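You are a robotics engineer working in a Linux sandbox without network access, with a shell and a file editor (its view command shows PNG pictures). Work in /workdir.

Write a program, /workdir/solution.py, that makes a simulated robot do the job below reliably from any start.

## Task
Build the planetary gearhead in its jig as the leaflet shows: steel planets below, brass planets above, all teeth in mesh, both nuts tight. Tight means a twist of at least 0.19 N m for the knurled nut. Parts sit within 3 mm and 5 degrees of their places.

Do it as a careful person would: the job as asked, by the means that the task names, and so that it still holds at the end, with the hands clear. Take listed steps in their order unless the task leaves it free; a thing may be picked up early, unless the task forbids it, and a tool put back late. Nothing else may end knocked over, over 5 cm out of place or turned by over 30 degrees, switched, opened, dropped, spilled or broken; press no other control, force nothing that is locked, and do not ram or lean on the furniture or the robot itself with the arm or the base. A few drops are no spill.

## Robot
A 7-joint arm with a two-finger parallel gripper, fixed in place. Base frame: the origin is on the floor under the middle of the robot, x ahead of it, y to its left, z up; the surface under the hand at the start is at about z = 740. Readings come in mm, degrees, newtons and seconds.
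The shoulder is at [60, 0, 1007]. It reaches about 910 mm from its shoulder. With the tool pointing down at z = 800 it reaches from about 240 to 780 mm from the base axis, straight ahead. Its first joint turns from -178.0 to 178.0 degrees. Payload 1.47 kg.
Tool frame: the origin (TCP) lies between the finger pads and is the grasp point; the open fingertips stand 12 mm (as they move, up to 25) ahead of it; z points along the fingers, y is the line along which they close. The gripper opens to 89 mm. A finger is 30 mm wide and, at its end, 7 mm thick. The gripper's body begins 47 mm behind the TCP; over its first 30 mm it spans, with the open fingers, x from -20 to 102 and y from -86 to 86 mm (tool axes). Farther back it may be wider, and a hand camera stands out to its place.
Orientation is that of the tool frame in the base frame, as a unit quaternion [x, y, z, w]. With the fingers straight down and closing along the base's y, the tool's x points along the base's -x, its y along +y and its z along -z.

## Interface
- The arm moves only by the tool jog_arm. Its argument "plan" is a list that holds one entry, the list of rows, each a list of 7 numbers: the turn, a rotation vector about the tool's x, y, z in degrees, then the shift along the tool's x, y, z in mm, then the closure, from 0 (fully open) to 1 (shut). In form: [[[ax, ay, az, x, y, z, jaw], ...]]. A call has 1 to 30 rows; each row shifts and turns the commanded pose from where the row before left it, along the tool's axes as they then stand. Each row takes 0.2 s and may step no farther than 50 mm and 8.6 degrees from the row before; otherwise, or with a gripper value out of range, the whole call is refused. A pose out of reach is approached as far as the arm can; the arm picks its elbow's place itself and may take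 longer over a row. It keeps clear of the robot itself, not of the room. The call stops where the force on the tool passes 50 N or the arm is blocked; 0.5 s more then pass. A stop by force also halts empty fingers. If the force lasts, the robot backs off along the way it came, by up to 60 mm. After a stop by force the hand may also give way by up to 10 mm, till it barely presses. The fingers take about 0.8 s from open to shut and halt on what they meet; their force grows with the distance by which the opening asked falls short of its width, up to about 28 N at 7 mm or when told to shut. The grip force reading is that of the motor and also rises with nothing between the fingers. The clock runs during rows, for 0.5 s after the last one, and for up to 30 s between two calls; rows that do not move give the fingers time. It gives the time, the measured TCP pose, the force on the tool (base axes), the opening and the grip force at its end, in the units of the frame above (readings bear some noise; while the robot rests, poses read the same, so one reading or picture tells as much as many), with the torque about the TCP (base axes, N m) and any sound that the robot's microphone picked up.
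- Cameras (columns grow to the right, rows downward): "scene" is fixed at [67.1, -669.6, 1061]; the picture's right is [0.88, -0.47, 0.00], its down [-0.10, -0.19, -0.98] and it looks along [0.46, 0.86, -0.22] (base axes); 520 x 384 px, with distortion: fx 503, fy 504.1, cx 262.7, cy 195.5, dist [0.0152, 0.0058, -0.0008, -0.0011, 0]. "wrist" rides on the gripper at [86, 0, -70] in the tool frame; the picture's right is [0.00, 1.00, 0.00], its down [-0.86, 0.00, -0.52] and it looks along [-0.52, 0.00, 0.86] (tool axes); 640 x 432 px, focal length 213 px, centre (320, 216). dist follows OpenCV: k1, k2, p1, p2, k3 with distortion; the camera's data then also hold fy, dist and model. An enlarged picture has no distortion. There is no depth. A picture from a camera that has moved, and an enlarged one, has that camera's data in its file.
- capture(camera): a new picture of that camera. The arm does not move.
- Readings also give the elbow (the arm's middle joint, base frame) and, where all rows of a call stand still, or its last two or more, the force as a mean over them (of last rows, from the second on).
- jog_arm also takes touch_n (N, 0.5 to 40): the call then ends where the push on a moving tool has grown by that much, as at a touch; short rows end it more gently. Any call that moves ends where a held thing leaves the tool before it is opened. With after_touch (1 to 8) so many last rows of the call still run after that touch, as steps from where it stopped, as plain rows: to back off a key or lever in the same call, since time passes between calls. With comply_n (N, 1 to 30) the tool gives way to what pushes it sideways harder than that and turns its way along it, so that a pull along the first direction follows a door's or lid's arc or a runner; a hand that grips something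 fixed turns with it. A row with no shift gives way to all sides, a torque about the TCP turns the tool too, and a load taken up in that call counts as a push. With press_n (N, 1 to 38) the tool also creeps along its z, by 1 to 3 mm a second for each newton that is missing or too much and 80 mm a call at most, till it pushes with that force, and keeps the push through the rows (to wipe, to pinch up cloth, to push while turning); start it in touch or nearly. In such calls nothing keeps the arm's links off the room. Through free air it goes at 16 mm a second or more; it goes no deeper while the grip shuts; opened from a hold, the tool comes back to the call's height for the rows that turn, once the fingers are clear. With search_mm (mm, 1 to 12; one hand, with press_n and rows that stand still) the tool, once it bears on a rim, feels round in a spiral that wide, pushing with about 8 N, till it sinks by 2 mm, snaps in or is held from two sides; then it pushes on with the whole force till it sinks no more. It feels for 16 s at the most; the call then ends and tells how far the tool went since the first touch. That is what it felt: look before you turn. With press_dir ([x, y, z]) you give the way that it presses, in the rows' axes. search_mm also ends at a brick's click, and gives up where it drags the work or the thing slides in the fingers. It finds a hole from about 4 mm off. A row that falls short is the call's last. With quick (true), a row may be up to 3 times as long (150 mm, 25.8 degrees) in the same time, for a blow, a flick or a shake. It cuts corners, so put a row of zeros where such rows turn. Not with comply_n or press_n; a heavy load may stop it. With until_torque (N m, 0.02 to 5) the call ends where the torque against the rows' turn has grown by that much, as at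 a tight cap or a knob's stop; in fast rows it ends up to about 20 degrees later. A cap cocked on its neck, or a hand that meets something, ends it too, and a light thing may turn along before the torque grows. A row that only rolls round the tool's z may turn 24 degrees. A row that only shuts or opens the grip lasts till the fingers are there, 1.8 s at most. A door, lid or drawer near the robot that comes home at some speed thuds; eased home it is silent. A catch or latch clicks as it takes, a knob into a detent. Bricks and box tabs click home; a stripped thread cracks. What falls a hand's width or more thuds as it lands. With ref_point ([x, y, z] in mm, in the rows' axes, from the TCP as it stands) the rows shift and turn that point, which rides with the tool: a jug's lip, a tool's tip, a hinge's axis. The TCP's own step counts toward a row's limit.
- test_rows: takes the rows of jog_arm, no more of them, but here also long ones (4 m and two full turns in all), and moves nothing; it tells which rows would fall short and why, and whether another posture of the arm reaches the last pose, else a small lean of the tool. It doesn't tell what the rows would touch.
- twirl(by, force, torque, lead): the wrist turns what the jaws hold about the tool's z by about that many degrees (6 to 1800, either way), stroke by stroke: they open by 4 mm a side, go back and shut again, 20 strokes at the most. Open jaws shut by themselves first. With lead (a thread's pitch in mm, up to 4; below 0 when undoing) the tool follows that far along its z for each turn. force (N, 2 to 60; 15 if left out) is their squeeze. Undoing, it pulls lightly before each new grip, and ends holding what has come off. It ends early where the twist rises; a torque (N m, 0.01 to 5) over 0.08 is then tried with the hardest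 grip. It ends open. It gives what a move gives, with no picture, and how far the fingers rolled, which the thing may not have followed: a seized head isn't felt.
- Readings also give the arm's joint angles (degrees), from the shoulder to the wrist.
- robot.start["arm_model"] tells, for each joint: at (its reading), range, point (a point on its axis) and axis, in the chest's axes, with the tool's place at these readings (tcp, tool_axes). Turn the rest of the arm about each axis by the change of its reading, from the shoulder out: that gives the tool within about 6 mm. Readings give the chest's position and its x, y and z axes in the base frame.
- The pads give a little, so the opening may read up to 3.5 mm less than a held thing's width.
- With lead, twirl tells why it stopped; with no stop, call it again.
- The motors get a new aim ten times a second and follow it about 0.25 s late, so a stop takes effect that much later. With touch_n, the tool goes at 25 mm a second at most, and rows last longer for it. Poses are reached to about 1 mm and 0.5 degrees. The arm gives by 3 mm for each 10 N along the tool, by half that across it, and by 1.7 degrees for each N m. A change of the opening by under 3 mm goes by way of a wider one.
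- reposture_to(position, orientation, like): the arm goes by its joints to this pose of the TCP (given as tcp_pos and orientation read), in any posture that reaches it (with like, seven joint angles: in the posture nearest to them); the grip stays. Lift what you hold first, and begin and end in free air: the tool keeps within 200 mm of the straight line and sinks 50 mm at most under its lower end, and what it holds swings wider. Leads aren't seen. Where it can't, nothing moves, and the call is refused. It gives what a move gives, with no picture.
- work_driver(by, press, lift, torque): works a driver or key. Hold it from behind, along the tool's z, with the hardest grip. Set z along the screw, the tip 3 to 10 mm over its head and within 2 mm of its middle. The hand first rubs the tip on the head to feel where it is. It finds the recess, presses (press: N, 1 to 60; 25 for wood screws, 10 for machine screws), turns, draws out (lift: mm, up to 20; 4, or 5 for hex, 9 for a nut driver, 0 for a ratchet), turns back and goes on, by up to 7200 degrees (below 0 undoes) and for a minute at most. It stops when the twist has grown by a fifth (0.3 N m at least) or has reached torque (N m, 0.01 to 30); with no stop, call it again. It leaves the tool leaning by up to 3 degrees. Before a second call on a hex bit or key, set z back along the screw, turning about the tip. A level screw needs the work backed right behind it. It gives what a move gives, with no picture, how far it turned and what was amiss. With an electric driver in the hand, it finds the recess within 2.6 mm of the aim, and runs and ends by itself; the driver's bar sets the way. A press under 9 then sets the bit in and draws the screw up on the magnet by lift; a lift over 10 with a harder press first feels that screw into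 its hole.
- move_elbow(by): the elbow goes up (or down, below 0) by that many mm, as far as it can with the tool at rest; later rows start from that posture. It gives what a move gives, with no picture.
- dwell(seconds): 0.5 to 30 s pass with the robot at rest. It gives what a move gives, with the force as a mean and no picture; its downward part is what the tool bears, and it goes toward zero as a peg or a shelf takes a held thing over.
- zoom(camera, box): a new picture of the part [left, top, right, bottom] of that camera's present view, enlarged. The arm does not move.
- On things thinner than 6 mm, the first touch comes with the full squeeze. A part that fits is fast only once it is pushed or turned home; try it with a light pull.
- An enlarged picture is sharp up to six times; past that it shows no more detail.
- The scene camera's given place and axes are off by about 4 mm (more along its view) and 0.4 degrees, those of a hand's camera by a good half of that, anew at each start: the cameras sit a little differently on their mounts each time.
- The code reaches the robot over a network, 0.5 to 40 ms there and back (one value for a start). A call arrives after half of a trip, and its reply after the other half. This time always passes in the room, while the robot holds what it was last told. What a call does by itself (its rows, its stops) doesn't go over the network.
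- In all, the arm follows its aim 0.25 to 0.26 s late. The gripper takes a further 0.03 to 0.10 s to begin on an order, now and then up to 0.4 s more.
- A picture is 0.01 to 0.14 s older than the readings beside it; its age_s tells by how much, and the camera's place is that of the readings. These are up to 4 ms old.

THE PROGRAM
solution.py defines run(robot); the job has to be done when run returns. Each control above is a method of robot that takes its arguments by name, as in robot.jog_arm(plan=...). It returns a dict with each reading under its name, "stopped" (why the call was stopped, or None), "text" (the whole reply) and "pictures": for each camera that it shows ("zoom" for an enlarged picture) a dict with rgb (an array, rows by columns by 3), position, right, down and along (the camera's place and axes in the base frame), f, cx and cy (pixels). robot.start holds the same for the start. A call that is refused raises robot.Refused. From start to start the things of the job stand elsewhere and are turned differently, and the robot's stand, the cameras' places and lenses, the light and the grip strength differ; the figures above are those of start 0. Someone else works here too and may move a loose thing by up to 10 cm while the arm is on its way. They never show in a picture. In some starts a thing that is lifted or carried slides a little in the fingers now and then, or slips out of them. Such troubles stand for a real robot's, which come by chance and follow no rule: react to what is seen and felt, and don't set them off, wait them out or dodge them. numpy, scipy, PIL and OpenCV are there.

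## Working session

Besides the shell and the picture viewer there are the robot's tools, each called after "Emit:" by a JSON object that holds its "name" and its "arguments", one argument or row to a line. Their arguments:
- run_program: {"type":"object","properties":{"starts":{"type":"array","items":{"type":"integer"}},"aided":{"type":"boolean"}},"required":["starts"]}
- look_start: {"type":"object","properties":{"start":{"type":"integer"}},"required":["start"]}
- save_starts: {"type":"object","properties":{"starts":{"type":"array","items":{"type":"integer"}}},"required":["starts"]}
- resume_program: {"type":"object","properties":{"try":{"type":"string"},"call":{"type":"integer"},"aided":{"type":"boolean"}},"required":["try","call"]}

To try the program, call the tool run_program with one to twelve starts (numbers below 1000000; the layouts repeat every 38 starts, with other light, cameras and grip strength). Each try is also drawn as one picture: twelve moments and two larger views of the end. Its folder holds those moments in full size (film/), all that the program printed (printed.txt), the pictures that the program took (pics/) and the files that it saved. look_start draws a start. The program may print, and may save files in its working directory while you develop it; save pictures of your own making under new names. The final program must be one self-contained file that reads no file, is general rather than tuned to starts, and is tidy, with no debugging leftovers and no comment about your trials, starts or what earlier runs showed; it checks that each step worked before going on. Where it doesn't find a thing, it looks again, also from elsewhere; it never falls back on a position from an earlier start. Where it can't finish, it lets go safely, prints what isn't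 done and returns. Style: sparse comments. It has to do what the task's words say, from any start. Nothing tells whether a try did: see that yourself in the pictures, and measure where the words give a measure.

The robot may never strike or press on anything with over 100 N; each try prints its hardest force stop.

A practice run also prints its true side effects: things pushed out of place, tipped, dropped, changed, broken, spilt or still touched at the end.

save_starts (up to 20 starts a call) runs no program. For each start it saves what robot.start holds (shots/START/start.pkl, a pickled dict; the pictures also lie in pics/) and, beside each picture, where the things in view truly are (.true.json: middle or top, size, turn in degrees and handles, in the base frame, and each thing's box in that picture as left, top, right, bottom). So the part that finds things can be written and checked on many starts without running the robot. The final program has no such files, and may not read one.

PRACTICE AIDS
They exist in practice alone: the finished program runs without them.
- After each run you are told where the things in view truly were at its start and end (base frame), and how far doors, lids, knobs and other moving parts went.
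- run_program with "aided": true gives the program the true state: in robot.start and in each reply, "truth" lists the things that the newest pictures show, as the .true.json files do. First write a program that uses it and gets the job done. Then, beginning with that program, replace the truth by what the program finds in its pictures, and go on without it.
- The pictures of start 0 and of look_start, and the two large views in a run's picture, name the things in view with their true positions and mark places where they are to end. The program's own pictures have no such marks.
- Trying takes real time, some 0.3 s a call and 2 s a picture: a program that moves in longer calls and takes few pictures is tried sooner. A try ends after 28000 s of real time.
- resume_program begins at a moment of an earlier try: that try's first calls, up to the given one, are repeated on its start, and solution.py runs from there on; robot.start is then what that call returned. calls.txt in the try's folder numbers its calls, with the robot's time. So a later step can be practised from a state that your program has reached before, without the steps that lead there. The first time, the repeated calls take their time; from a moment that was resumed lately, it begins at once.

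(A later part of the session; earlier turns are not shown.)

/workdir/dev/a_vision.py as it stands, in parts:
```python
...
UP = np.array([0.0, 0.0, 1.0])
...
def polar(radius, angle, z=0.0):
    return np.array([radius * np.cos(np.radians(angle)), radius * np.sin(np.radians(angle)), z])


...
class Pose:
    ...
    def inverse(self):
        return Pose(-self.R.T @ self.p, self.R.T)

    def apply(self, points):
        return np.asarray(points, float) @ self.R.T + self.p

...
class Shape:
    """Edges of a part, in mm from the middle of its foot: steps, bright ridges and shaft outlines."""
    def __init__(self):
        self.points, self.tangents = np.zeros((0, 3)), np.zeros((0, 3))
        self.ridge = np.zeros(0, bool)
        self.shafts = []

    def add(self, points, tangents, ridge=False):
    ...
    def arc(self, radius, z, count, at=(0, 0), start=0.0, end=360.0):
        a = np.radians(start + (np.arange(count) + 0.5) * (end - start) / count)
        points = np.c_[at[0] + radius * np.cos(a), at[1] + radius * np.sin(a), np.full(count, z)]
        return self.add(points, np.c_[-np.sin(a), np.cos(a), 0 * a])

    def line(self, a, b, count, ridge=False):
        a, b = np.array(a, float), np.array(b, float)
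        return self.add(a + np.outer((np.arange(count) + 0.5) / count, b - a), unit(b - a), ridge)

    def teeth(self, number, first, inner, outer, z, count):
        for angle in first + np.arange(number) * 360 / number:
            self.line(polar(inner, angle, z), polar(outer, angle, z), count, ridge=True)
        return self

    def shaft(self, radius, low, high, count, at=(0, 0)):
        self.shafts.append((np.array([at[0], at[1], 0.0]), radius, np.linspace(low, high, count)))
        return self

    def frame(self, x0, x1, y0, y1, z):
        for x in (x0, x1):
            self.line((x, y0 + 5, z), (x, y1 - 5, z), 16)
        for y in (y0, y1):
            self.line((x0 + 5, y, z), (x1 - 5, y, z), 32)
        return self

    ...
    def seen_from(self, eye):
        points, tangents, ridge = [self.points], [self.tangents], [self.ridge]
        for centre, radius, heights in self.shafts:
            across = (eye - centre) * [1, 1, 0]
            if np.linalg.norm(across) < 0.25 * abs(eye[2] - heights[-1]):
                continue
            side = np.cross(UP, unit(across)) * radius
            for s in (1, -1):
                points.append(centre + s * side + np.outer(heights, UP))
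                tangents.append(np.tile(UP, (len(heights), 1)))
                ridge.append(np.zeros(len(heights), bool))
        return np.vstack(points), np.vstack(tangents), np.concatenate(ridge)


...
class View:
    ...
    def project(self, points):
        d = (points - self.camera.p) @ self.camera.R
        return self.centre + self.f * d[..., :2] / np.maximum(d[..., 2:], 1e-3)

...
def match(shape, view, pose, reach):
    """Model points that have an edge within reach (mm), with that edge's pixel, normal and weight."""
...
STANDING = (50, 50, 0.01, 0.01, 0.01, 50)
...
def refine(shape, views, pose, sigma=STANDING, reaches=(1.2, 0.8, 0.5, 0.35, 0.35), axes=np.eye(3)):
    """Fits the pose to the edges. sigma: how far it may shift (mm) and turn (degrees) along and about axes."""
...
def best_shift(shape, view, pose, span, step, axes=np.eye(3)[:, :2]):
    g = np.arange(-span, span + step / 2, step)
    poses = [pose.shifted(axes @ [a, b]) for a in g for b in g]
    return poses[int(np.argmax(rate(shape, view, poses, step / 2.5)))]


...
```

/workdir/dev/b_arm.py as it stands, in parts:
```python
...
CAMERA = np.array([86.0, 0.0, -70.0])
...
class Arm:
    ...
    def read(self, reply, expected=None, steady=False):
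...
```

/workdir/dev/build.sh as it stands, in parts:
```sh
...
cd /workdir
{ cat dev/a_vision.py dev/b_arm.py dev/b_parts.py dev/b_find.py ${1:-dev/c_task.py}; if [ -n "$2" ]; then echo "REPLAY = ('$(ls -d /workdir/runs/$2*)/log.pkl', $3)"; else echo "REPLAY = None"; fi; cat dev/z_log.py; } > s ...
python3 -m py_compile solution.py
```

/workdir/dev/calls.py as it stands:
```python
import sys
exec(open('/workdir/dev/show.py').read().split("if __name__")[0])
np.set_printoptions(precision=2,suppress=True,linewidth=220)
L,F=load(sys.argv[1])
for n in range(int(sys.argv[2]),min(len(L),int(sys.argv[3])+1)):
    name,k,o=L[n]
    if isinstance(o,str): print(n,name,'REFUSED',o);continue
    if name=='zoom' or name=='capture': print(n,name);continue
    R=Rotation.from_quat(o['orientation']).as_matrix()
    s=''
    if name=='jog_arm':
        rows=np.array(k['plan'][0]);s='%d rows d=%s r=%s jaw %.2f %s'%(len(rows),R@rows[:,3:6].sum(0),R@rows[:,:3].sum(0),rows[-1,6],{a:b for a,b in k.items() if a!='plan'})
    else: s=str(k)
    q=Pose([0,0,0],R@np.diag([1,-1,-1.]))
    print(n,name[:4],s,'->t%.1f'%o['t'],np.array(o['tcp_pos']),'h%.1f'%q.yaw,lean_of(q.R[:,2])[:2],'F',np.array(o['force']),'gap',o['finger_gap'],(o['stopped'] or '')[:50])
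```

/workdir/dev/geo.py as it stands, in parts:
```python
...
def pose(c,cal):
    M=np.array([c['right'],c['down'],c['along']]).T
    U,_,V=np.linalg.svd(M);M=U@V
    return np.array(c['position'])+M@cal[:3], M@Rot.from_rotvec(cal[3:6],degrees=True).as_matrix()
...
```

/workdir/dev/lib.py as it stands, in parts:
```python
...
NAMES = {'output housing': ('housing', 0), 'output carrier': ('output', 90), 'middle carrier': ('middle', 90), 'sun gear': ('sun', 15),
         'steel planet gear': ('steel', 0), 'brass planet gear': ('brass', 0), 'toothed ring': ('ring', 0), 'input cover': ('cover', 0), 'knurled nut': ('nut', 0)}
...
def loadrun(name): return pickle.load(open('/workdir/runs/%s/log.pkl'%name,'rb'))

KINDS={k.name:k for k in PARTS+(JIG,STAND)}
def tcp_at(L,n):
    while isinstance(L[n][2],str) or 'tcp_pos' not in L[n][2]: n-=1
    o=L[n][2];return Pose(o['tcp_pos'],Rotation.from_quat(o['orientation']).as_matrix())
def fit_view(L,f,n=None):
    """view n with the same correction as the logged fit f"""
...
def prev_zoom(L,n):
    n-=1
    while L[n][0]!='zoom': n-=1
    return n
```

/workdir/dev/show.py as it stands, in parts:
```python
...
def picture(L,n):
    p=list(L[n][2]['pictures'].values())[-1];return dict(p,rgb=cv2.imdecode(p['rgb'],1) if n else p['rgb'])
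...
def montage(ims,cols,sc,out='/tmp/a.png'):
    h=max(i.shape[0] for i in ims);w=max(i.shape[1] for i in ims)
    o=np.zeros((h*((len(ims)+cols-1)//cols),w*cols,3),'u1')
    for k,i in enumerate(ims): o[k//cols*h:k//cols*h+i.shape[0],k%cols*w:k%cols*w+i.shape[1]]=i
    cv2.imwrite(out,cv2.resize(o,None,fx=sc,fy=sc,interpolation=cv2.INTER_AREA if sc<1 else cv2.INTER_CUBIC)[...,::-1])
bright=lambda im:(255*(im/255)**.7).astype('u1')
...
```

View /workdir/runs/014_start6/film.png

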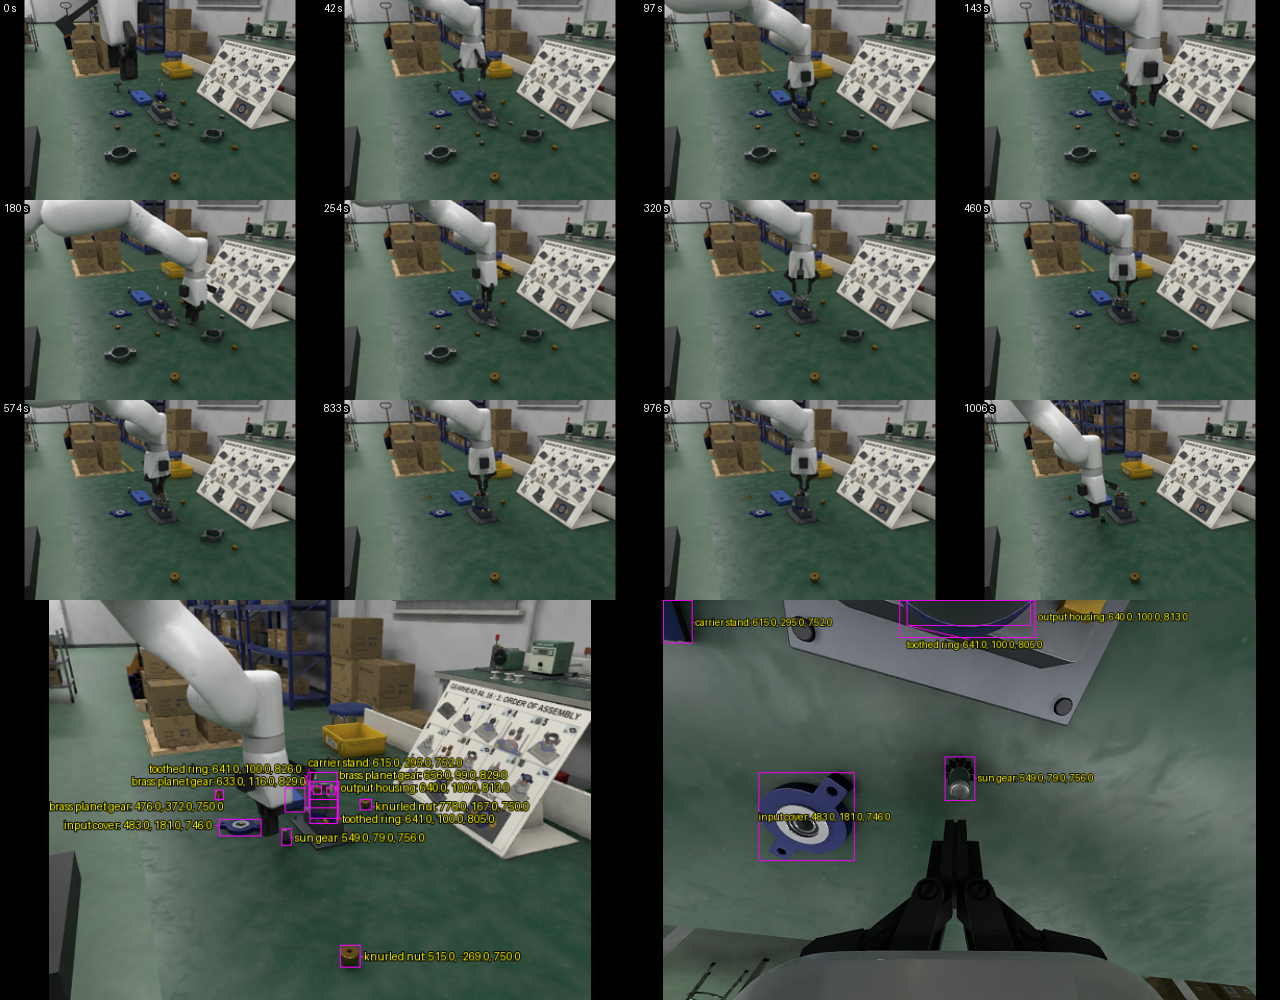

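```bash
cd /workdir; python3 dev/calls.py 014_start6 474 482; python3 - <<'E'
exec(open('/workdir/dev/lib.py').read())
L,F=loadrun('014_start6')
print(L[481][2]['text'])
print(np.array(L[481][1]['plan'][0]))
for n in (476,480,481): print(n,[t for t in L[n][2].get('truth',[]) if 'sun' in t['name']])
# slides: z of truth relative to tcp
for f in F:
    if f[0]=='hand':
        n=f[2];T=tcp_at(L,n)
        c=[t for t in L[n][2]['truth'] if t['name'] in NAMES and NAMES[t['name']][0]==f[1]]
        t=min(c,key=lambda t:np.linalg.norm(np.array(t['centre'])-T.p))
        print(n,f[1],(np.array(t['centre'])-T.p)@T.R,'tilt',t.get('tilt'),'est',(f[5]+f[6][:,2]*KINDS[f[1]].height/2-T.p)@T.R, 'z',T.p[2], L[n-1][2].get('t'))
E
```

```text
474 zoom
475 jog_ 1 rows d=[-0.65 -0.04 -0.17] r=[ 0.06 -0.03  0.12] jaw 0.78 {'comply_n': 30.0} ->t995.7 [514.4  73.6 807.5] h-49.0 [-0.21  0.1 ] F [ 0.2  0.1 -0.4] gap 19.6 
476 jog_ 1 rows d=[ 0.22 -0.21  0.33] r=[ 0.06 -0.03  0.  ] jaw 0.78 {'comply_n': 30.0} ->t996.4 [515.2  73.3 808.7] h-48.9 [ 0.21 -0.09] F [0.  0.3 0.4] gap 20.0 
477 jog_ 6 rows d=[ -0.07  -0.02 -25.15] r=[-0.06  0.03 -0.03] jaw 0.78 {'comply_n': 30.0, 'touch_n': 5} ->t998.1 [514.8  72.8 783.4] h-49.0 [ 0.21 -0.1 ] F [ 0.  -0.2 -0.3] gap 19.3 
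478 jog_ 2 rows d=[0. 0. 0.] r=[0. 0. 0.] jaw 1.00 {} ->t999.2 [514.8  72.8 783.5] h-49.0 [ 0.21 -0.1 ] F [-0.4 -0.6 -0.5] gap 11.7 
479 jog_ 2 rows d=[-0.01 -0.03 15.  ] r=[0. 0. 0.] jaw 1.00 {'comply_n': 30.0} ->t1000.1 [514.7  72.6 797.9] h-49.0 [ 0.21 -0.1 ] F [ 0.2  0.8 -0.3] gap 11.7 
480 zoom
481 jog_ 22 rows d=[101.52  26.52  85.43] r=[ -0.01  -1.44 130.84] jaw 1.00 {} ->t1003.5 [577.9  87.7 900.4] h14.8 [ 0.48 -0.17] F [-0.1  0.6 -0.8] gap 0.0 stopped in row 13: the held thing left the tool; t
482 capture
t: 1003.5
tcp_pos: [577.9, 87.7, 900.4]
orientation: [0.992, 0.129, 0.002, -0.004]
force: [-0.1, 0.6, -0.8]
moment: [0.01, 0.01, 0.01]
finger_gap: 0.0
gripper_force: 18.8
joint angles: [-0.4, 14.4, 10.6, 110.6, -2.6, 55.0, -3.5]
elbow: [183.7, 9.9, 1277.7]
joints allow a turn about the tool's z of: [180.0, -180.0]
chest position: [0.1, 0.1, 1007.1]
chest axes: [[1.0, 0.0, 0.0001], [0.0, 1.0, 0.0], [-0.0001, 0.0, 1.0]]
heard: thud
stopped in row 13: the held thing left the tool; the commanded pose is now the measured one
[[  0.     0.     0.    -0.04  -0.08 -34.14   1.  ]
 [  0.     0.     0.    -0.04  -0.08 -34.14   1.  ]
 [  0.     0.     0.    -0.04  -0.08 -34.14   1.  ]
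 [  0.04  -0.    -7.7    3.72  -6.86   0.01   1.  ]
 [  0.04   0.    -7.7    4.6   -6.3    0.02   1.  ]
 [  0.04   0.01  -7.7    5.4   -5.62   0.02   1.  ]
 [  0.04   0.01  -7.7    6.11  -4.85   0.02   1.  ]
 [  0.03   0.02  -7.7    6.7   -3.99   0.03   1.  ]
 [  0.03   0.02  -7.7    7.18  -3.05   0.03   1.  ]
 [  0.03   0.02  -7.7    7.52  -2.07   0.04   1.  ]
 [  0.02   0.03  -7.7    7.73  -1.04   0.04   1.  ]
 [  0.02   0.03  -7.7    7.8    0.     0.04   1.  ]
 [  0.02   0.03  -7.7    7.73   1.05   0.05   1.  ]
 [  0.01   0.04  -7.7    7.52   2.07   0.05   1.  ]
 [  0.01   0.04  -7.7    7.17   3.06   0.06   1.  ]
 [  0.     0.04  -7.7    6.7    4.     0.06   1.  ]
 [ -0.     0.04  -7.7    6.1    4.86   0.06   1.  ]
 [ -0.01   0.04  -7.7    5.4    5.63   0.07   1.  ]
 [ -0.01   0.03  -7.7    4.59   6.3    0.07   1.  ]
 [ -0.02   0.03  -7.7    3.71   6.86   0.08   1.  ]
 [  0.     0.     0.    -0.2   -0.11  16.76   1.  ]
 [  0.     0.     0.     0.     0.     0.     1.  ]]
476 [{'name': 'sun gear', 'centre': [516.0, 73.0, 757.0], 'size': [19.0, 19.0, 33.0], 'yaw': 101.0, 'tilt': 0, 'foot_top_z': [740.0, 773.0]}]
480 [{'name': 'sun gear', 'centre': [515.0, 73.0, 771.0], 'size': [19.0, 19.0, 33.0], 'yaw': 101.0, 'tilt': 1, 'foot_top_z': [754.0, 788.0]}]
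481 [{'name': 'sun gear', 'centre': [549.0, 79.0, 756.0], 'size': [19.0, 19.0, 33.0], 'yaw': 129.0, 'tilt': 0, 'foot_top_z': [740.0, 773.0]}]
48 housing [ 0.29  0.04 -9.8 ] tilt 0 est [ 0.1  -0.58 -9.99] z 793.2 94.5
50 housing [ 0.1   0.03 -9.2 ] tilt 0 est [ 0.63 -0.43 -9.79] z 825.8 97.0
71 output [ 2.46 -0.47 38.09] tilt 0 est [ 0.22 -0.44 37.53] z 825.1 122.6
73 output [ 1.96  0.49 37.51] tilt 1 est [ 1.02 -0.17 37.54] z 868.5 126.5
93 steel [-2.39 -0.08 23.5 ] tilt 0 est [-3.09  0.04 23.49] z 784.5 155.4
95 steel [-2.15 -0.38 23.39] tilt 0 est [-2.79 -0.22 23.5 ] z 849.4 159.3
118 steel [-2.    0.37 24.4 ] tilt 1 est [-2.5   0.05 23.41] z 785.4 186.2
120 steel [-1.74 -0.06 22.29] tilt 1 est [-3.87 -0.73 23.41] z 850.3 190.5
144 steel [ 0.18  0.07 27.12] tilt 0 est [-0.95  0.19 25.96] z 785.7 221.6
146 steel [ 0.2   0.24 26.29] tilt 0 est [-0.92  0.09 25.98] z 782.9 224.5
162 steel [-5.66  0.37 23.99] tilt 0 est [-6.54  0.13 23.58] z 785.0 242.5
164 steel [-5.21 -0.18 22.7 ] tilt 0 est [-8.37  0.09 23.56] z 849.7 245.8
189 ring [ 0.27  0.35 16.5 ] tilt 0 est [-0.07  0.11 15.84] z 782.5 276.2
191 ring [ 0.51  0.31 16.6 ] tilt 0 est [ 0.31  0.61 15.91] z 894.6 280.2
210 middle [ 0.67 -0.11 22.9 ] tilt 1 est [-1.    0.86 23.03] z 793.9 305.4
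212 middle [ 0.1  -0.55 23.4 ] tilt 1 est [-0.73  0.47 22.96] z 858.4 308.4
235 brass [ 1.01 -0.44 23.3 ] tilt 0 est [-0.4   0.03 23.6 ] z 785.3 342.2
237 brass [ 0.78  0.   23.91] tilt 0 est [-0.29 -0.51 23.6 ] z 870.9 346.0
246 brass [ 0.5  -0.27 23.61] tilt 17 est [ 0.11 -0.1  23.58] z 870.6 390.1
256 brass [ 0.19  0.32 22.53] tilt 19 est [ 1.38 -0.35 23.64] z 871.5 435.2
266 brass [ 0.65 -0.26 22.36] tilt 20 est [ 1.46 -0.44 23.65] z 781.3 480.9
282 brass [ 0.27 -0.06 24.3 ] tilt 0 est [-0.32  0.47 23.6 ] z 785.3 500.7
284 brass [ 0.75  0.51 24.51] tilt 1 est [ 0.41 -0.45 23.6 ] z 871.5 505.8
306 brass [ 0.16  0.35 23.4 ] tilt 0 est [-0.58  0.23 23.  ] z 784.4 547.6
308 brass [ 0.1   0.01 23.6 ] tilt 1 est [ 0.39 -0.59 23.03] z 871.6 552.2
317 brass [ 0.43 -0.08 22.7 ] tilt 2 est [ 0.24 -0.55 23.03] z 870.7 596.4
326 brass [-0.13  0.15 23.22] tilt 1 est [ 0.03 -0.59 23.03] z 870.2 640.3
351 brass [ 0.87  0.27 24.15] tilt 1 est [ 0.08  0.43 23.09] z 784.8 704.3
353 brass [ 1.39 -0.04 23.98] tilt 1 est [ 0.16  0.39 23.1 ] z 780.5 706.4
369 brass [-4.2   0.29 23.49] tilt 0 est [-5.89  0.23 23.1 ] z 785.5 723.9
371 brass [-5.11  0.19 23.78] tilt 0 est [-5.65 -0.22 23.12] z 868.8 727.6
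394 ring [ 0.86  0.2  17.3 ] tilt 0 est [-0.19  0.32 16.79] z 781.3 766.6
396 ring [ 0.6   0.54 17.5 ] tilt 0 est [-0.04 -0.21 16.77] z 895.5 770.9
422 sun [-0.03 -0.01 26.4 ] tilt 1 est [-1.95 -0.18 26.27] z 797.4 806.2
424 sun [-0.2  -0.05 26.9 ] tilt 1 est [-0.35 -1.12 26.32] z 882.9 809.7
434 sun [ 0.23  0.42 25.83] tilt 3 est [-1.77 -0.92 26.32] z 883.8 854.4
443 sun [-0.4   0.18 25.42] tilt 2 est [-1.17 -0.89 26.34] z 884.4 898.6
452 sun [-0.2  -0.31 25.7 ] tilt 2 est [-1.47  0.09 26.36] z 883.7 943.1
464 sun [ 0.02  0.68 25.8 ] tilt 1 est [-1.44 -0.47 26.38] z 795.8 980.0
480 sun [-0.06 -0.39 26.9 ] tilt 1 est [-1.33  0.45 26.59] z 797.9 1000.1
```

```bash
cd /workdir; python3 - <<'E'
exec(open('/workdir/dev/lib.py').read())
for run in ('014_start6','014_start0','014_start9','014_start1'):
    L,F=loadrun(run)
    D=[];R=[]
    for n in range(1,len(L)):
        if L[n][0]=='zoom' and L[n][1]['camera']=='wrist':
            p=L[n][2]['pictures']['zoom'];T=tcp_at(L,n)
            D.append(np.r_[n,np.array(p['position'])-T.apply(CAMERA), (np.array(p['position'])-T.apply(CAMERA))@T.R])
    D=np.array(D)
    print(run,'mean',D[:,1:].mean(0),'sd',D[:,1:].std(0))
    if run=='014_start6':
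        print(D[(D[:,0]>90)&(D[:,0]<170)])
print(L[n-3 if L[n-3][0]=='zoom' else prev_zoom(L,n)][2]['text'])
E
```

```text
014_start6 mean [ 0.24 -0.85  0.02 -0.47  0.39 -0.02] sd [0.22 0.33 0.15 0.6  0.44 0.16]
[[ 93.     0.09  -0.38   0.04   0.17   0.36  -0.04]
 [ 95.     0.12  -1.15   0.14  -0.88   0.75  -0.13]
 [103.     0.14  -1.04   0.05  -0.78   0.69  -0.05]
 [105.     0.04  -1.04   0.25  -0.84   0.61  -0.25]
 [107.     0.14  -0.94   0.25  -0.7    0.64  -0.25]
 [109.     0.24  -1.14   0.15  -0.81   0.83  -0.15]
 [111.     0.    -0.92   0.09  -0.1    0.92  -0.09]
 [118.     0.1   -0.62  -0.35   0.03   0.63   0.34]
 [120.     0.3   -1.06   0.25  -1.04   0.35  -0.26]
 [130.     0.3   -1.13   0.18  -1.12   0.34  -0.18]
 [132.     0.4   -1.03  -0.04  -1.02   0.44   0.04]
 [134.     0.5   -1.13  -0.02  -1.11   0.54   0.02]
 [136.     0.1   -1.03  -0.12  -1.03   0.14   0.12]
 [138.     0.05  -0.76  -0.34  -0.11   0.76   0.32]
 [144.     0.15  -1.    -0.24   0.02   1.01   0.27]
 [146.     0.04  -0.57  -0.19   0.04   0.56   0.22]
 [152.     0.19  -0.47   0.14   0.26   0.44  -0.14]
 [154.     0.06  -0.71  -0.07   0.17   0.69   0.07]
 [156.     0.16  -0.61  -0.07   0.25   0.57   0.07]
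 [162.    -0.04  -0.51  -0.27   0.04   0.51   0.27]
 [164.    -0.08  -0.64   0.1   -0.06   0.64  -0.1 ]]
014_start0 mean [ 0.29  0.94 -0.04  0.04 -0.38  0.04] sd [0.24 0.29 0.18 0.71 0.67 0.18]
014_start9 mean [ 0.97  0.53 -0.11  0.21 -0.38  0.12] sd [0.26 0.3  0.15 0.65 0.87 0.17]
014_start1 mean [-0.3   0.82  0.09 -0.41 -0.21 -0.09] sd [0.26 0.33 0.18 0.7  0.48 0.18]
2.57 times; it has an f, cx and cy of its own
```

```bash
cd /workdir; python3 - <<'E'
exec(open('/workdir/dev/lib.py').read())
import glob
for d in sorted(glob.glob('/workdir/runs/01[0-4]_*')):
    run=d.split('/')[-1]
    try: L,F=loadrun(run)
    except Exception as e: print(run,e);continue
    known={}
    for n in range(len(L)):
        o=L[n][2]
        if isinstance(o,str) or 'truth' not in o: continue
        T=tcp_at(L,n)
        for t in o['truth']:
            c=np.array(t['centre']);lst=known.setdefault(t['name'],[])
            if n==0 or not lst or min(np.linalg.norm(c-k) for k in lst)>4:
                if n and lst and c[2]<775 and np.linalg.norm((c-T.p)[:2])>30: print(run,n,t['name'],c,t['tilt'],'nearest known',min(np.linalg.norm(c-k) for k in lst).round(),'tcp',T.p, len(lst))
                lst.append(c)
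E
```

```text
010_start0 262 knurled nut [170. -44. 747.] 89 nearest known 394.0 tcp [536.6  12.4 904.4] 5
010_start0 282 knurled nut [604. 152. 753.] 90 nearest known 149.0 tcp [542.7  91.1 903.8] 9
011_start0 140 output carrier [396.  89. 756.] 71 nearest known 152.0 tcp [540.8  49.5 879.8] 4
011_start0 140 sun gear [382. 137. 757.] 0 nearest known 23.0 tcp [540.8  49.5 879.8] 1
013_start0 68 steel planet gear [604.  90. 750.] 90 nearest known 102.0 tcp [547.   63.  866.3] 6
014_start6 377 brass planet gear [506. 238. 750.] 90 nearest known 167.0 tcp [664.7 100.3 853.1] 29
014_start6 378 brass planet gear [476. 371. 750.] 90 nearest known 136.0 tcp [664.  100.  873.5] 30
014_start6 481 sun gear [549.  79. 756.] 0 nearest known 34.0 tcp [577.9  87.7 900.4] 8
```

```bash
cd /workdir; python3 - <<'E'
exec(open('/workdir/dev/lib.py').read())
ims=[]
for run in ('014_start0','014_start9','014_start6'):
    L,F=loadrun(run)
    fs=[f for f in F if f[1]=='sun' and f[0] in('before','hand','placed')][:4]
    for f in (fs[0],fs[1],fs[-1]):
        im=bright(picture(L,f[2])['rgb'])[:,104:536].copy();cv2.putText(im,'%s %d'%(run[-1],f[2]),(4,18),0,.6,(255,255,0),2);ims.append(im)
montage(ims,3,1.15)
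E
```

```text
(no output)
```

View /tmp/a.png

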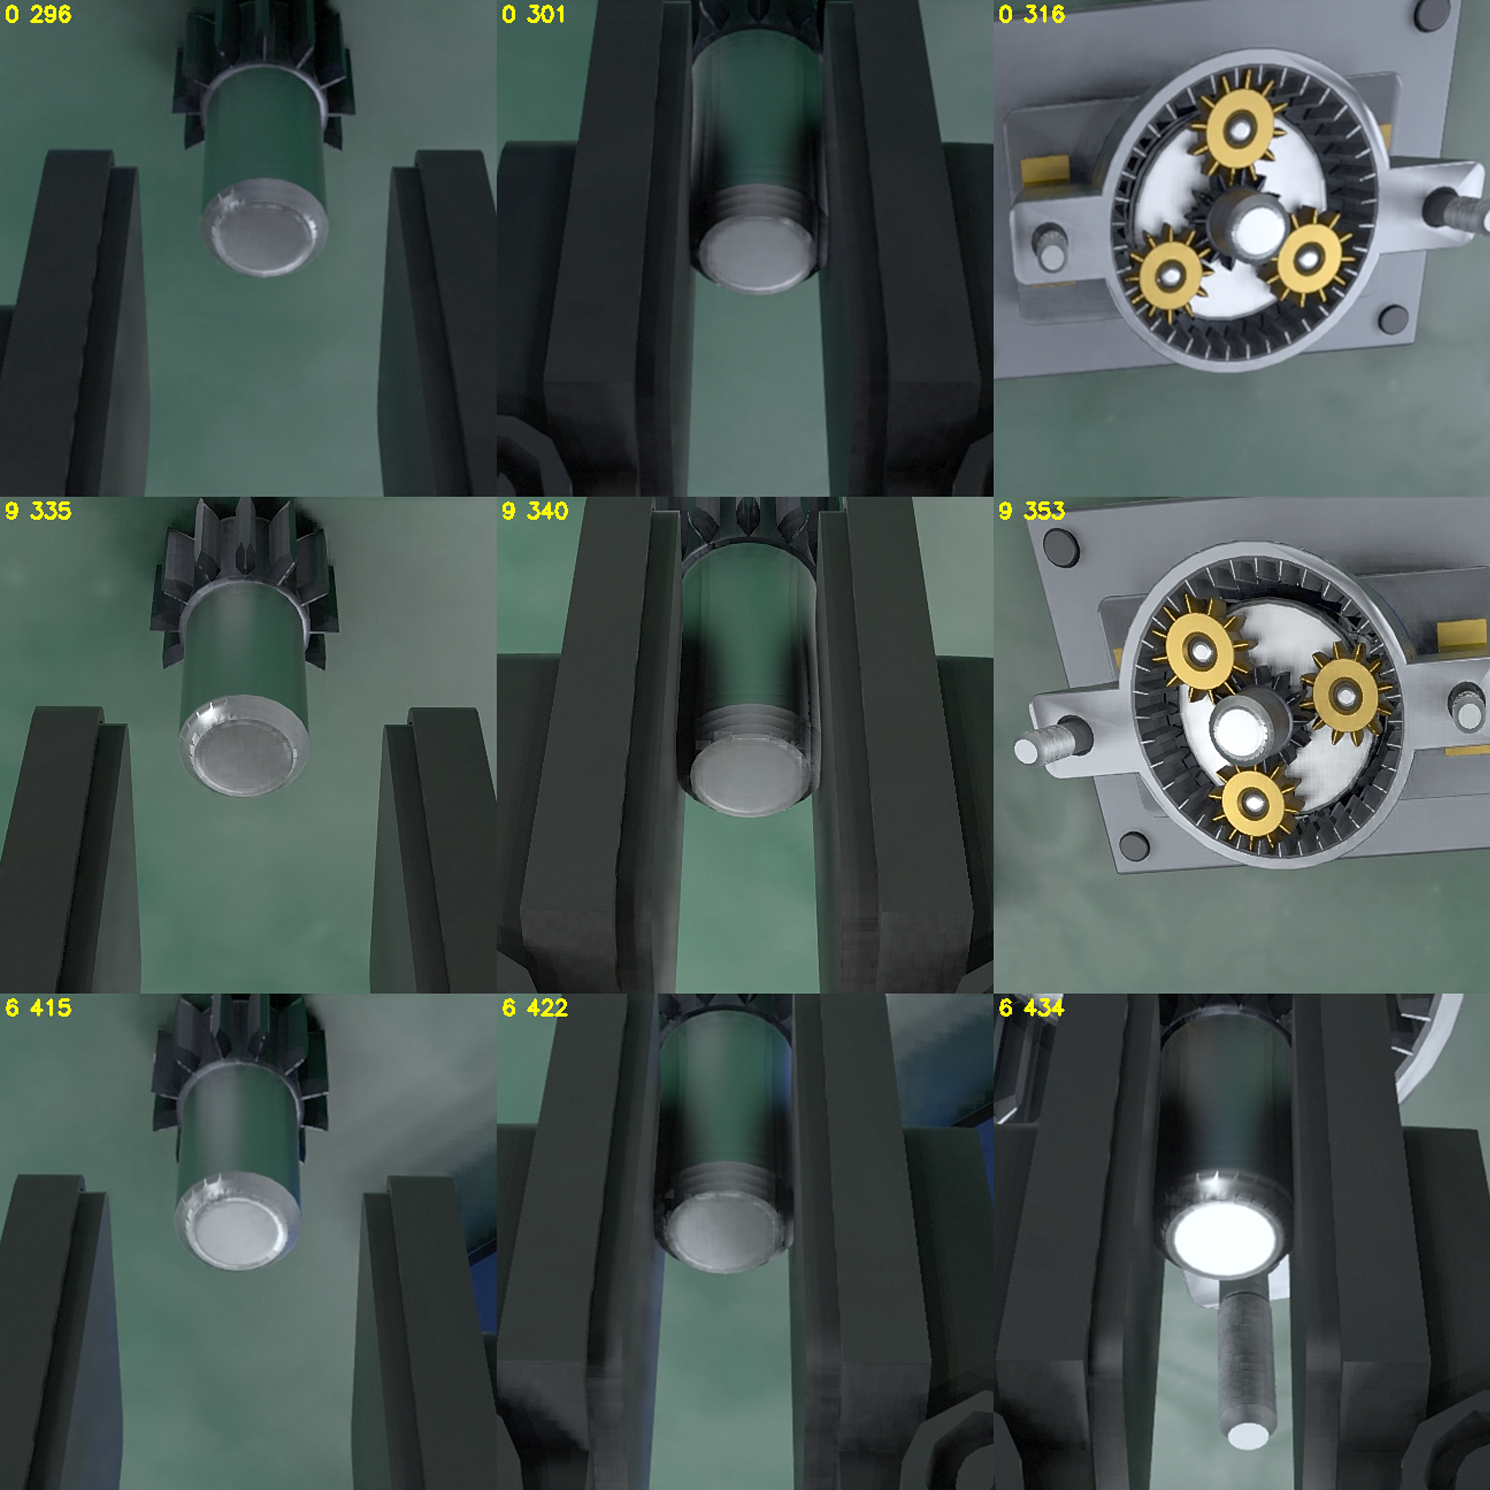

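```bash
cd /workdir; cp -r dev /tmp/dev_v14; python3 - <<'E'
import re
s=open('dev/a_vision.py').read()
s=s.replace('''        self.shafts = []
''','''        self.shafts, self.solids = [], []
''')
s=s.replace('''    def frame(self, x0''','''    def solid(self, radius, low, high, at=(0, 0)):
        self.solids.append((np.array(at[:2], float), radius - 0.3, np.array([[low + 0.3], [high - 0.3]])))
        return self

    def frame(self, x0''')
s=s.replace('''        return np.vstack(points), np.vstack(tangents), np.concatenate(ridge)
''','''        points = np.vstack(points)
        ray, seen = eye - points, np.ones(len(points), bool)
        for centre, radius, ends in self.solids:
            enter, leave = np.sort((ends - points[:, 2]) / (ray[:, 2] + 1e-9), axis=0).clip(0, 1)
            off = points[:, :2] - centre
            t = np.clip(-(off * ray[:, :2]).sum(1) / ((ray[:, :2] ** 2).sum(1) + 1e-9), enter, leave)
            seen &= (leave <= enter) | (np.linalg.norm(off + t[:, None] * ray[:, :2], axis=1) > radius)
        return points[seen], np.vstack(tangents)[seen], np.concatenate(ridge)[seen]
''')
open('dev/a_vision.py','w').write(s)
E
cat > /tmp/m1.py <<'E'
exec(open('/workdir/dev/lib.py').read())
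def draw(v,S,pose,sc=2):
    im=cv2.resize(bright(v.rgb),None,fx=sc,fy=sc,interpolation=cv2.INTER_CUBIC)
    P,_,_=S.seen_from(pose.inverse().apply(v.camera.p))
    for q in v.project(pose.apply(P)): cv2.circle(im,tuple(int(x) for x in np.round(((q+.5)*sc-.5)*16)),14,(255,0,0),-1,cv2.LINE_AA,4)
    return im[:,90*sc:550*sc]
def pins(top):
    s=Shape()
    for angle in (0,120,240):
        at=polar(16.85,angle)
        s.arc(1.45,top+11.5,20,at).arc(2.46,top+10.4,20,at).shaft(2.46,top+2,top+9,6,at).arc(2.46,top,20,at).solid(2.46,top-1,top+10.4,at)
    return s
if __name__=='__main__':
  ims=[]
  for run,tag,kind in (('014_start0','before','middle'),('014_start9','hand','middle'),('014_start9','before','output'),('014_start1','hand','output')):
    L,F=loadrun(run)
    f=[f for f in F if f[1]==kind and f[0]==tag][0]
    v=fit_view(L,f);top=KINDS[kind].face
    p,_=refine(pins(top),[v],Pose(f[5],f[6]),STANDING);print(p.p-f[5])
    S=pins(top)
    for angle in range(0, 360, 15):
        for radius, z in ((20.62, top), (21.35, top - 0.67),(21.35,top-7.3)):
            S.line(polar(radius, angle, z), polar(radius, angle + 15, z), 3)
    S.solid(21.2,top-8,top)
    ims.append(draw(v,S,p))
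  montage(ims,2,.9)
E
python3 /tmp/m1.py
```

```text
[ 0.2  -0.02  0.  ]
[-0.04 -0.06  0.  ]
[0.04 0.   0.  ]
[0.08 0.04 0.  ]
```

View /tmp/a.png

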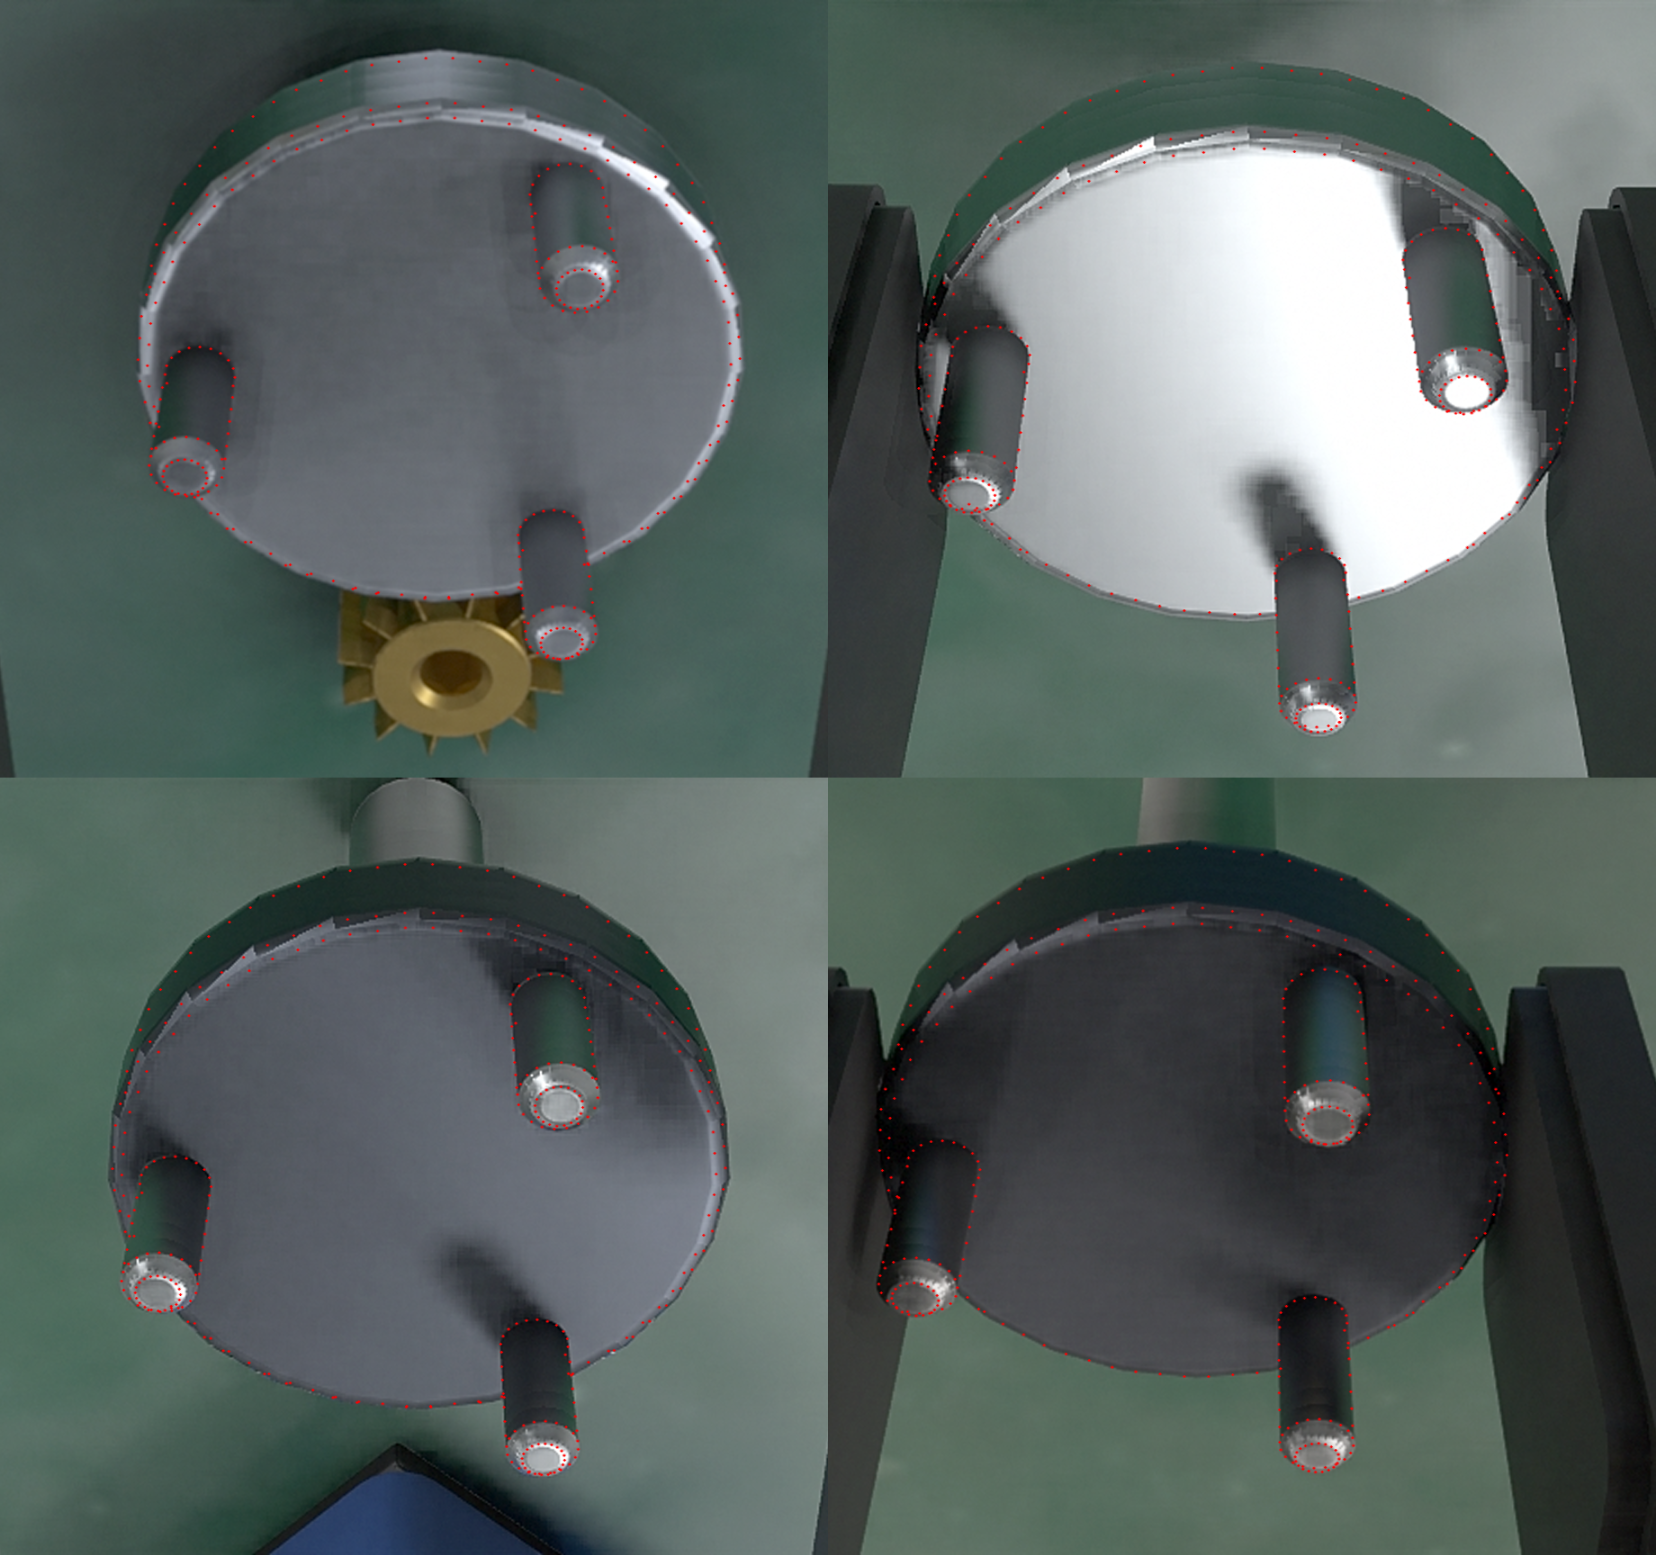

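```bash
cd /workdir; cat > /tmp/m2.py <<'E'
exec(open('/tmp/m1.py').read().split("if __name__")[0])
import sys
def carrier(q,top):
    s=Shape()
    for angle in (0,120,240):
        at=polar(q['R'],angle)
        s.arc(q['r1'],top+q['z1'],16,at).arc(q['r2'],top+q['z2'],16,at).shaft(q['r2'],top+2,top+9,6,at).arc(q['r2'],top+q['z0'],16,at).solid(q['r2'],top-1,top+q['z2'],at)
    for angle in range(0, 360, 15):
        for radius, z in ((q['Ri'], top), (q['Ro'], top - q['zo']),(q['Ro'],top-q['zb'])):
            s.line(polar(radius, angle, z), polar(radius, angle + 15, z), 2)
    return s.solid(21.4,top-8,top-q['zo'])
def sun(q,top):
    return Shape().arc(q['r1'],q['z1'],30).arc(q['r2'],q['z2'],30).arc(q['r2'],q['z0'],30).shaft(q['r2'],17,29,8).arc(q['rr'],q['z0'],30).teeth(12,0,7.2,9.4,q['zt'],4).solid(q['r2'],0,q['z2'])
def planet(q,top):
    return Shape().arc(q['r1'],12,36).arc(q['r2'],12,24).teeth(12,0,7.2,9.4,q['zt'],4)
def nut(q,top):
    return Shape().arc(q['r1'],20,60).arc(q['r2'],20,24)
Q={'carrier':(carrier,('output','middle'),dict(R=16.85,r1=1.45,z1=11.5,r2=2.46,z2=10.4,z0=0,Ri=20.62,Ro=21.55,zo=.67,zb=7.8)),
 'sun':(sun,('sun',),dict(r1=4.7,z1=33,r2=5.9,z2=31,z0=14,rr=6.6,zt=14)),
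 'planet':(planet,('steel','brass'),dict(r1=6.58,r2=3.4,zt=12)),
 'nut':(nut,('nut',),dict(r1=12.08,r2=3.2))}
make,kinds,q=Q[sys.argv[1]]
D=[]
for run in ('014_start0','014_start9','014_start1','014_start6'):
    L,F=loadrun(run);last=None
    for f in F:
        if f[1] in kinds and (f[0]=='before' or (f[0]=='hand' and last=='before')):
            D.append([fit_view(L,f),KINDS[f[1]].face,Pose(f[5],f[6]),f[0],run[-1],f[2]])
        last=f[0]
D=D[:30]
def sup(S,v,p):
    _,_,_,w,sh=match(S,v,p,.6);return (w*np.exp(-(sh/.2)**2)).sum()/200
for it in range(3):
    for d in D:
        S=make(q,d[1]);p=d[2]
        if it==0: p=best_shift(S,d[0],p,2.5,.4)
        d[2]=refine(S,[d[0]],p,(50,50,.01,.3,.3,50 if sys.argv[1]!='sun' or d[3]=='before' else .1))[0]
    for k in q:
        g=np.arange(-.6,.61,.05);sc=[sum(sup(make(dict(q,**{k:q[k]+e}),d[1]),d[0],d[2]) for d in D) for e in g]
        q[k]=round(q[k]+g[np.argmax(sc)],2)
    print(q,max(sc)/len(D))
for d in D:
    S=make(q,d[1]);fr=refine(S,[d[0]],d[2],(50,50,50,1,50,50))[0]
    print(d[3:],'free',(fr.p-d[2].p),'dtop z %.2f'%((fr.apply(UP*d[1])-d[2].apply(UP*d[1]))[2]),'tilt %.1f'%fr.tilt)
montage([draw(d[0],make(q,d[1]),d[2]) for d in D[:6]],3,.6)
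E
python3 /tmp/m2.py carrier; python3 /tmp/m2.py planet;  python3 /tmp/m2.py nut; python3 /tmp/m2.py sun
```

```text
{'R': np.float64(16.9), 'r1': np.float64(1.55), 'z1': np.float64(11.5), 'r2': np.float64(2.51), 'z2': np.float64(10.5), 'z0': np.float64(-0.1), 'Ri': np.float64(21.12), 'Ro': np.float64(21.55), 'zo': np.float64(0.77), 'zb': np.float64(7.8)} 0.6876957434382561
{'R': np.float64(16.95), 'r1': np.float64(1.6), 'z1': np.float64(11.45), 'r2': np.float64(2.51), 'z2': np.float64(10.55), 'z0': np.float64(-0.1), 'Ri': np.float64(21.07), 'Ro': np.float64(21.6), 'zo': np.float64(0.77), 'zb': np.float64(7.6)} 0.71482720448278
{'R': np.float64(16.95), 'r1': np.float64(1.65), 'z1': np.float64(11.45), 'r2': np.float64(2.51), 'z2': np.float64(10.55), 'z0': np.float64(-0.05), 'Ri': np.float64(21.12), 'Ro': np.float64(21.65), 'zo': np.float64(0.77), 'zb': np.float64(7.5)} 0.7236587037196279
['before', '0', 68] free [-0.39 -0.03 -0.46] dtop z -0.46 tilt 0.3
['hand', '0', 75] free [-0.16  0.04 -0.22] dtop z -0.22 tilt 0.3
['before', '0', 179] free [-0.29  0.1  -0.39] dtop z -0.39 tilt 0.1
['hand', '0', 185] free [ 0.17 -0.05  0.13] dtop z 0.13 tilt 0.3
['before', '9', 84] free [-0.09 -0.08 -0.19] dtop z -0.19 tilt 0.3
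['hand', '9', 89] free [0.77 0.53 0.47] dtop z 0.47 tilt 0.4
['before', '9', 219] free [-0.04 -0.06 -0.21] dtop z -0.21 tilt 1.5
['hand', '9', 226] free [-0.1  -0.15 -0.3 ] dtop z -0.30 tilt 1.5
['before', '1', 66] free [-0.32 -0.1  -0.41] dtop z -0.41 tilt 0.1
['hand', '1', 71] free [ 0.02  0.04 -0.07] dtop z -0.07 tilt 0.5
['before', '6', 66] free [0.13 0.1  0.07] dtop z 0.07 tilt 0.3
['hand', '6', 71] free [0.38 0.19 0.22] dtop z 0.22 tilt 0.1
['before', '6', 205] free [ 0.   -0.06 -0.08] dtop z -0.08 tilt 1.3
['hand', '6', 210] free [ 0.15 -0.58  0.58] dtop z 0.58 tilt 0.7
{'r1': np.float64(6.58), 'r2': np.float64(3.4), 'zt': np.float64(11.85)} 0.3509357271001988
{'r1': np.float64(6.58), 'r2': np.float64(3.45), 'zt': np.float64(11.8)} 0.3615459674645768
{'r1': np.float64(6.58), 'r2': np.float64(3.45), 'zt': np.float64(11.75)} 0.363459452944918
['before', '0', 91] free [ 0.88 -0.14  1.18] dtop z 1.18 tilt 0.6
['hand', '0', 96] free [-0.83  0.14 -0.84] dtop z -0.84 tilt 0.6
['before', '0', 112] free [0.62 0.1  0.77] dtop z 0.77 tilt 0.9
['hand', '0', 118] free [-1.16 -0.04 -1.06] dtop z -1.06 tilt 0.2
['before', '0', 135] free [ 0.01 -0.65 -0.7 ] dtop z -0.70 tilt 0.1
['hand', '0', 140] free [ 0.09 -0.93 -0.82] dtop z -0.82 tilt 0.2
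['before', '0', 201] free [ 0.84 -0.16  1.03] dtop z 1.03 tilt 0.6
['hand', '0', 208] free [-0.64  0.09 -0.61] dtop z -0.61 tilt 0.7
['before', '0', 226] free [ 0.89 -0.1   0.99] dtop z 1.00 tilt 0.4
['hand', '0', 232] free [-0.66  0.11 -0.62] dtop z -0.62 tilt 0.3
['before', '0', 251] free [-0.37  0.06 -0.36] dtop z -0.36 tilt 0.4
['hand', '0', 257] free [-0.93  0.09 -0.81] dtop z -0.81 tilt 0.2
['before', '9', 108] free [ 0.99 -0.08  1.16] dtop z 1.16 tilt 0.0
['hand', '9', 113] free [-0.51 -0.06 -0.56] dtop z -0.56 tilt 0.8
['before', '9', 131] free [-0.4  -0.55 -1.11] dtop z -1.11 tilt 0.2
['hand', '9', 136] free [-0.44 -0.52 -0.8 ] dtop z -0.80 tilt 1.1
['before', '9', 148] free [0.91 0.07 1.01] dtop z 1.01 tilt 0.1
['hand', '9', 154] free [-1.11 -0.12 -1.02] dtop z -1.02 tilt 0.2
['before', '9', 170] free [ 0.78 -0.46  1.13] dtop z 1.13 tilt 0.2
['hand', '9', 177] free [-0.63  0.35 -0.73] dtop z -0.73 tilt 0.7
['before', '9', 244] free [0.66 0.28 0.8 ] dtop z 0.80 tilt 0.1
['hand', '9', 249] free [-1.1  -0.46 -1.08] dtop z -1.08 tilt 0.3
['before', '9', 265] free [ 0.89 -0.44  1.17] dtop z 1.17 tilt 0.1
['hand', '9', 271] free [-1.    0.46 -1.08] dtop z -1.08 tilt 0.3
['before', '9', 288] free [ 0.75 -0.5   1.13] dtop z 1.13 tilt 0.2
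['hand', '9', 293] free [-0.64  0.41 -0.85] dtop z -0.85 tilt 0.3
['before', '1', 87] free [ 0.34 -0.07  0.45] dtop z 0.45 tilt 0.4
['hand', '1', 92] free [-0.63  0.1  -0.65] dtop z -0.65 tilt 0.4
['before', '1', 108] free [-0.19  0.78 -0.94] dtop z -0.94 tilt 0.1
['hand', '1', 115] free [-0.14  0.47 -0.51] dtop z -0.51 tilt 0.2
{'r1': np.float64(12.03), 'r2': np.float64(3.4)} 0.2883511772922989
{'r1': np.float64(12.03), 'r2': np.float64(3.4)} 0.2870538473901798
{'r1': np.float64(12.03), 'r2': np.float64(3.4)} 0.287486226110475
['before', '0', 343] free [ 3.23 -0.36  3.08] dtop z 3.06 tilt 2.6
['hand', '0', 348] free [0.21 0.   0.21] dtop z 0.21 tilt 0.2
['before', '0', 371] free [-0.11  0.04 -0.16] dtop z -0.16 tilt 0.1
['hand', '0', 376] free [ 0.19 -0.03  0.15] dtop z 0.15 tilt 0.4
['before', '9', 380] free [ 2.7  -1.84  3.98] dtop z 3.98 tilt 0.6
['hand', '9', 386] free [ 0.31 -0.18  0.34] dtop z 0.34 tilt 0.3
['before', '9', 413] free [-0.02  0.03 -0.1 ] dtop z -0.10 tilt 0.3
['hand', '9', 419] free [-0.2   0.08 -0.19] dtop z -0.19 tilt 0.7
['before', '9', 433] free [ 1.77 -0.99  2.16] dtop z 2.15 tilt 0.6
['hand', '9', 438] free [-0.15  0.05 -0.13] dtop z -0.13 tilt 0.2
{'r1': np.float64(4.75), 'z1': np.float64(33.15), 'r2': np.float64(5.9), 'z2': np.float64(31.6), 'z0': np.float64(13.75), 'rr': np.float64(6.6), 'zt': np.float64(13.8)} 0.2734675828667072
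{'r1': np.float64(4.7), 'z1': np.float64(33.15), 'r2': np.float64(5.9), 'z2': np.float64(31.7), 'z0': np.float64(13.85), 'rr': np.float64(6.6), 'zt': np.float64(13.75)} 0.2960493548933484
{'r1': np.float64(4.7), 'z1': np.float64(33.15), 'r2': np.float64(5.9), 'z2': np.float64(31.7), 'z0': np.float64(13.9), 'rr': np.float64(6.6), 'zt': np.float64(13.75)} 0.2950723901284774
['before', '0', 296] free [ 0.04  0.01 -0.05] dtop z -0.05 tilt 0.9
['hand', '0', 301] free [-1.75 -1.11 -3.44] dtop z -3.50 tilt 3.4
['before', '9', 335] free [0.21 0.15 0.31] dtop z 0.31 tilt 1.1
['hand', '9', 340] free [-0.56  0.25 -1.22] dtop z -1.23 tilt 1.9
['before', '6', 415] free [0.1  0.15 0.27] dtop z 0.27 tilt 0.9
['hand', '6', 422] free [-0.24  0.18 -0.28] dtop z -0.28 tilt 0.8
['before', '6', 474] free [ 0.15 -0.2   0.41] dtop z 0.42 tilt 0.7
['hand', '6', 480] free [ 1.46 -1.42  0.65] dtop z 0.62 tilt 2.7
```

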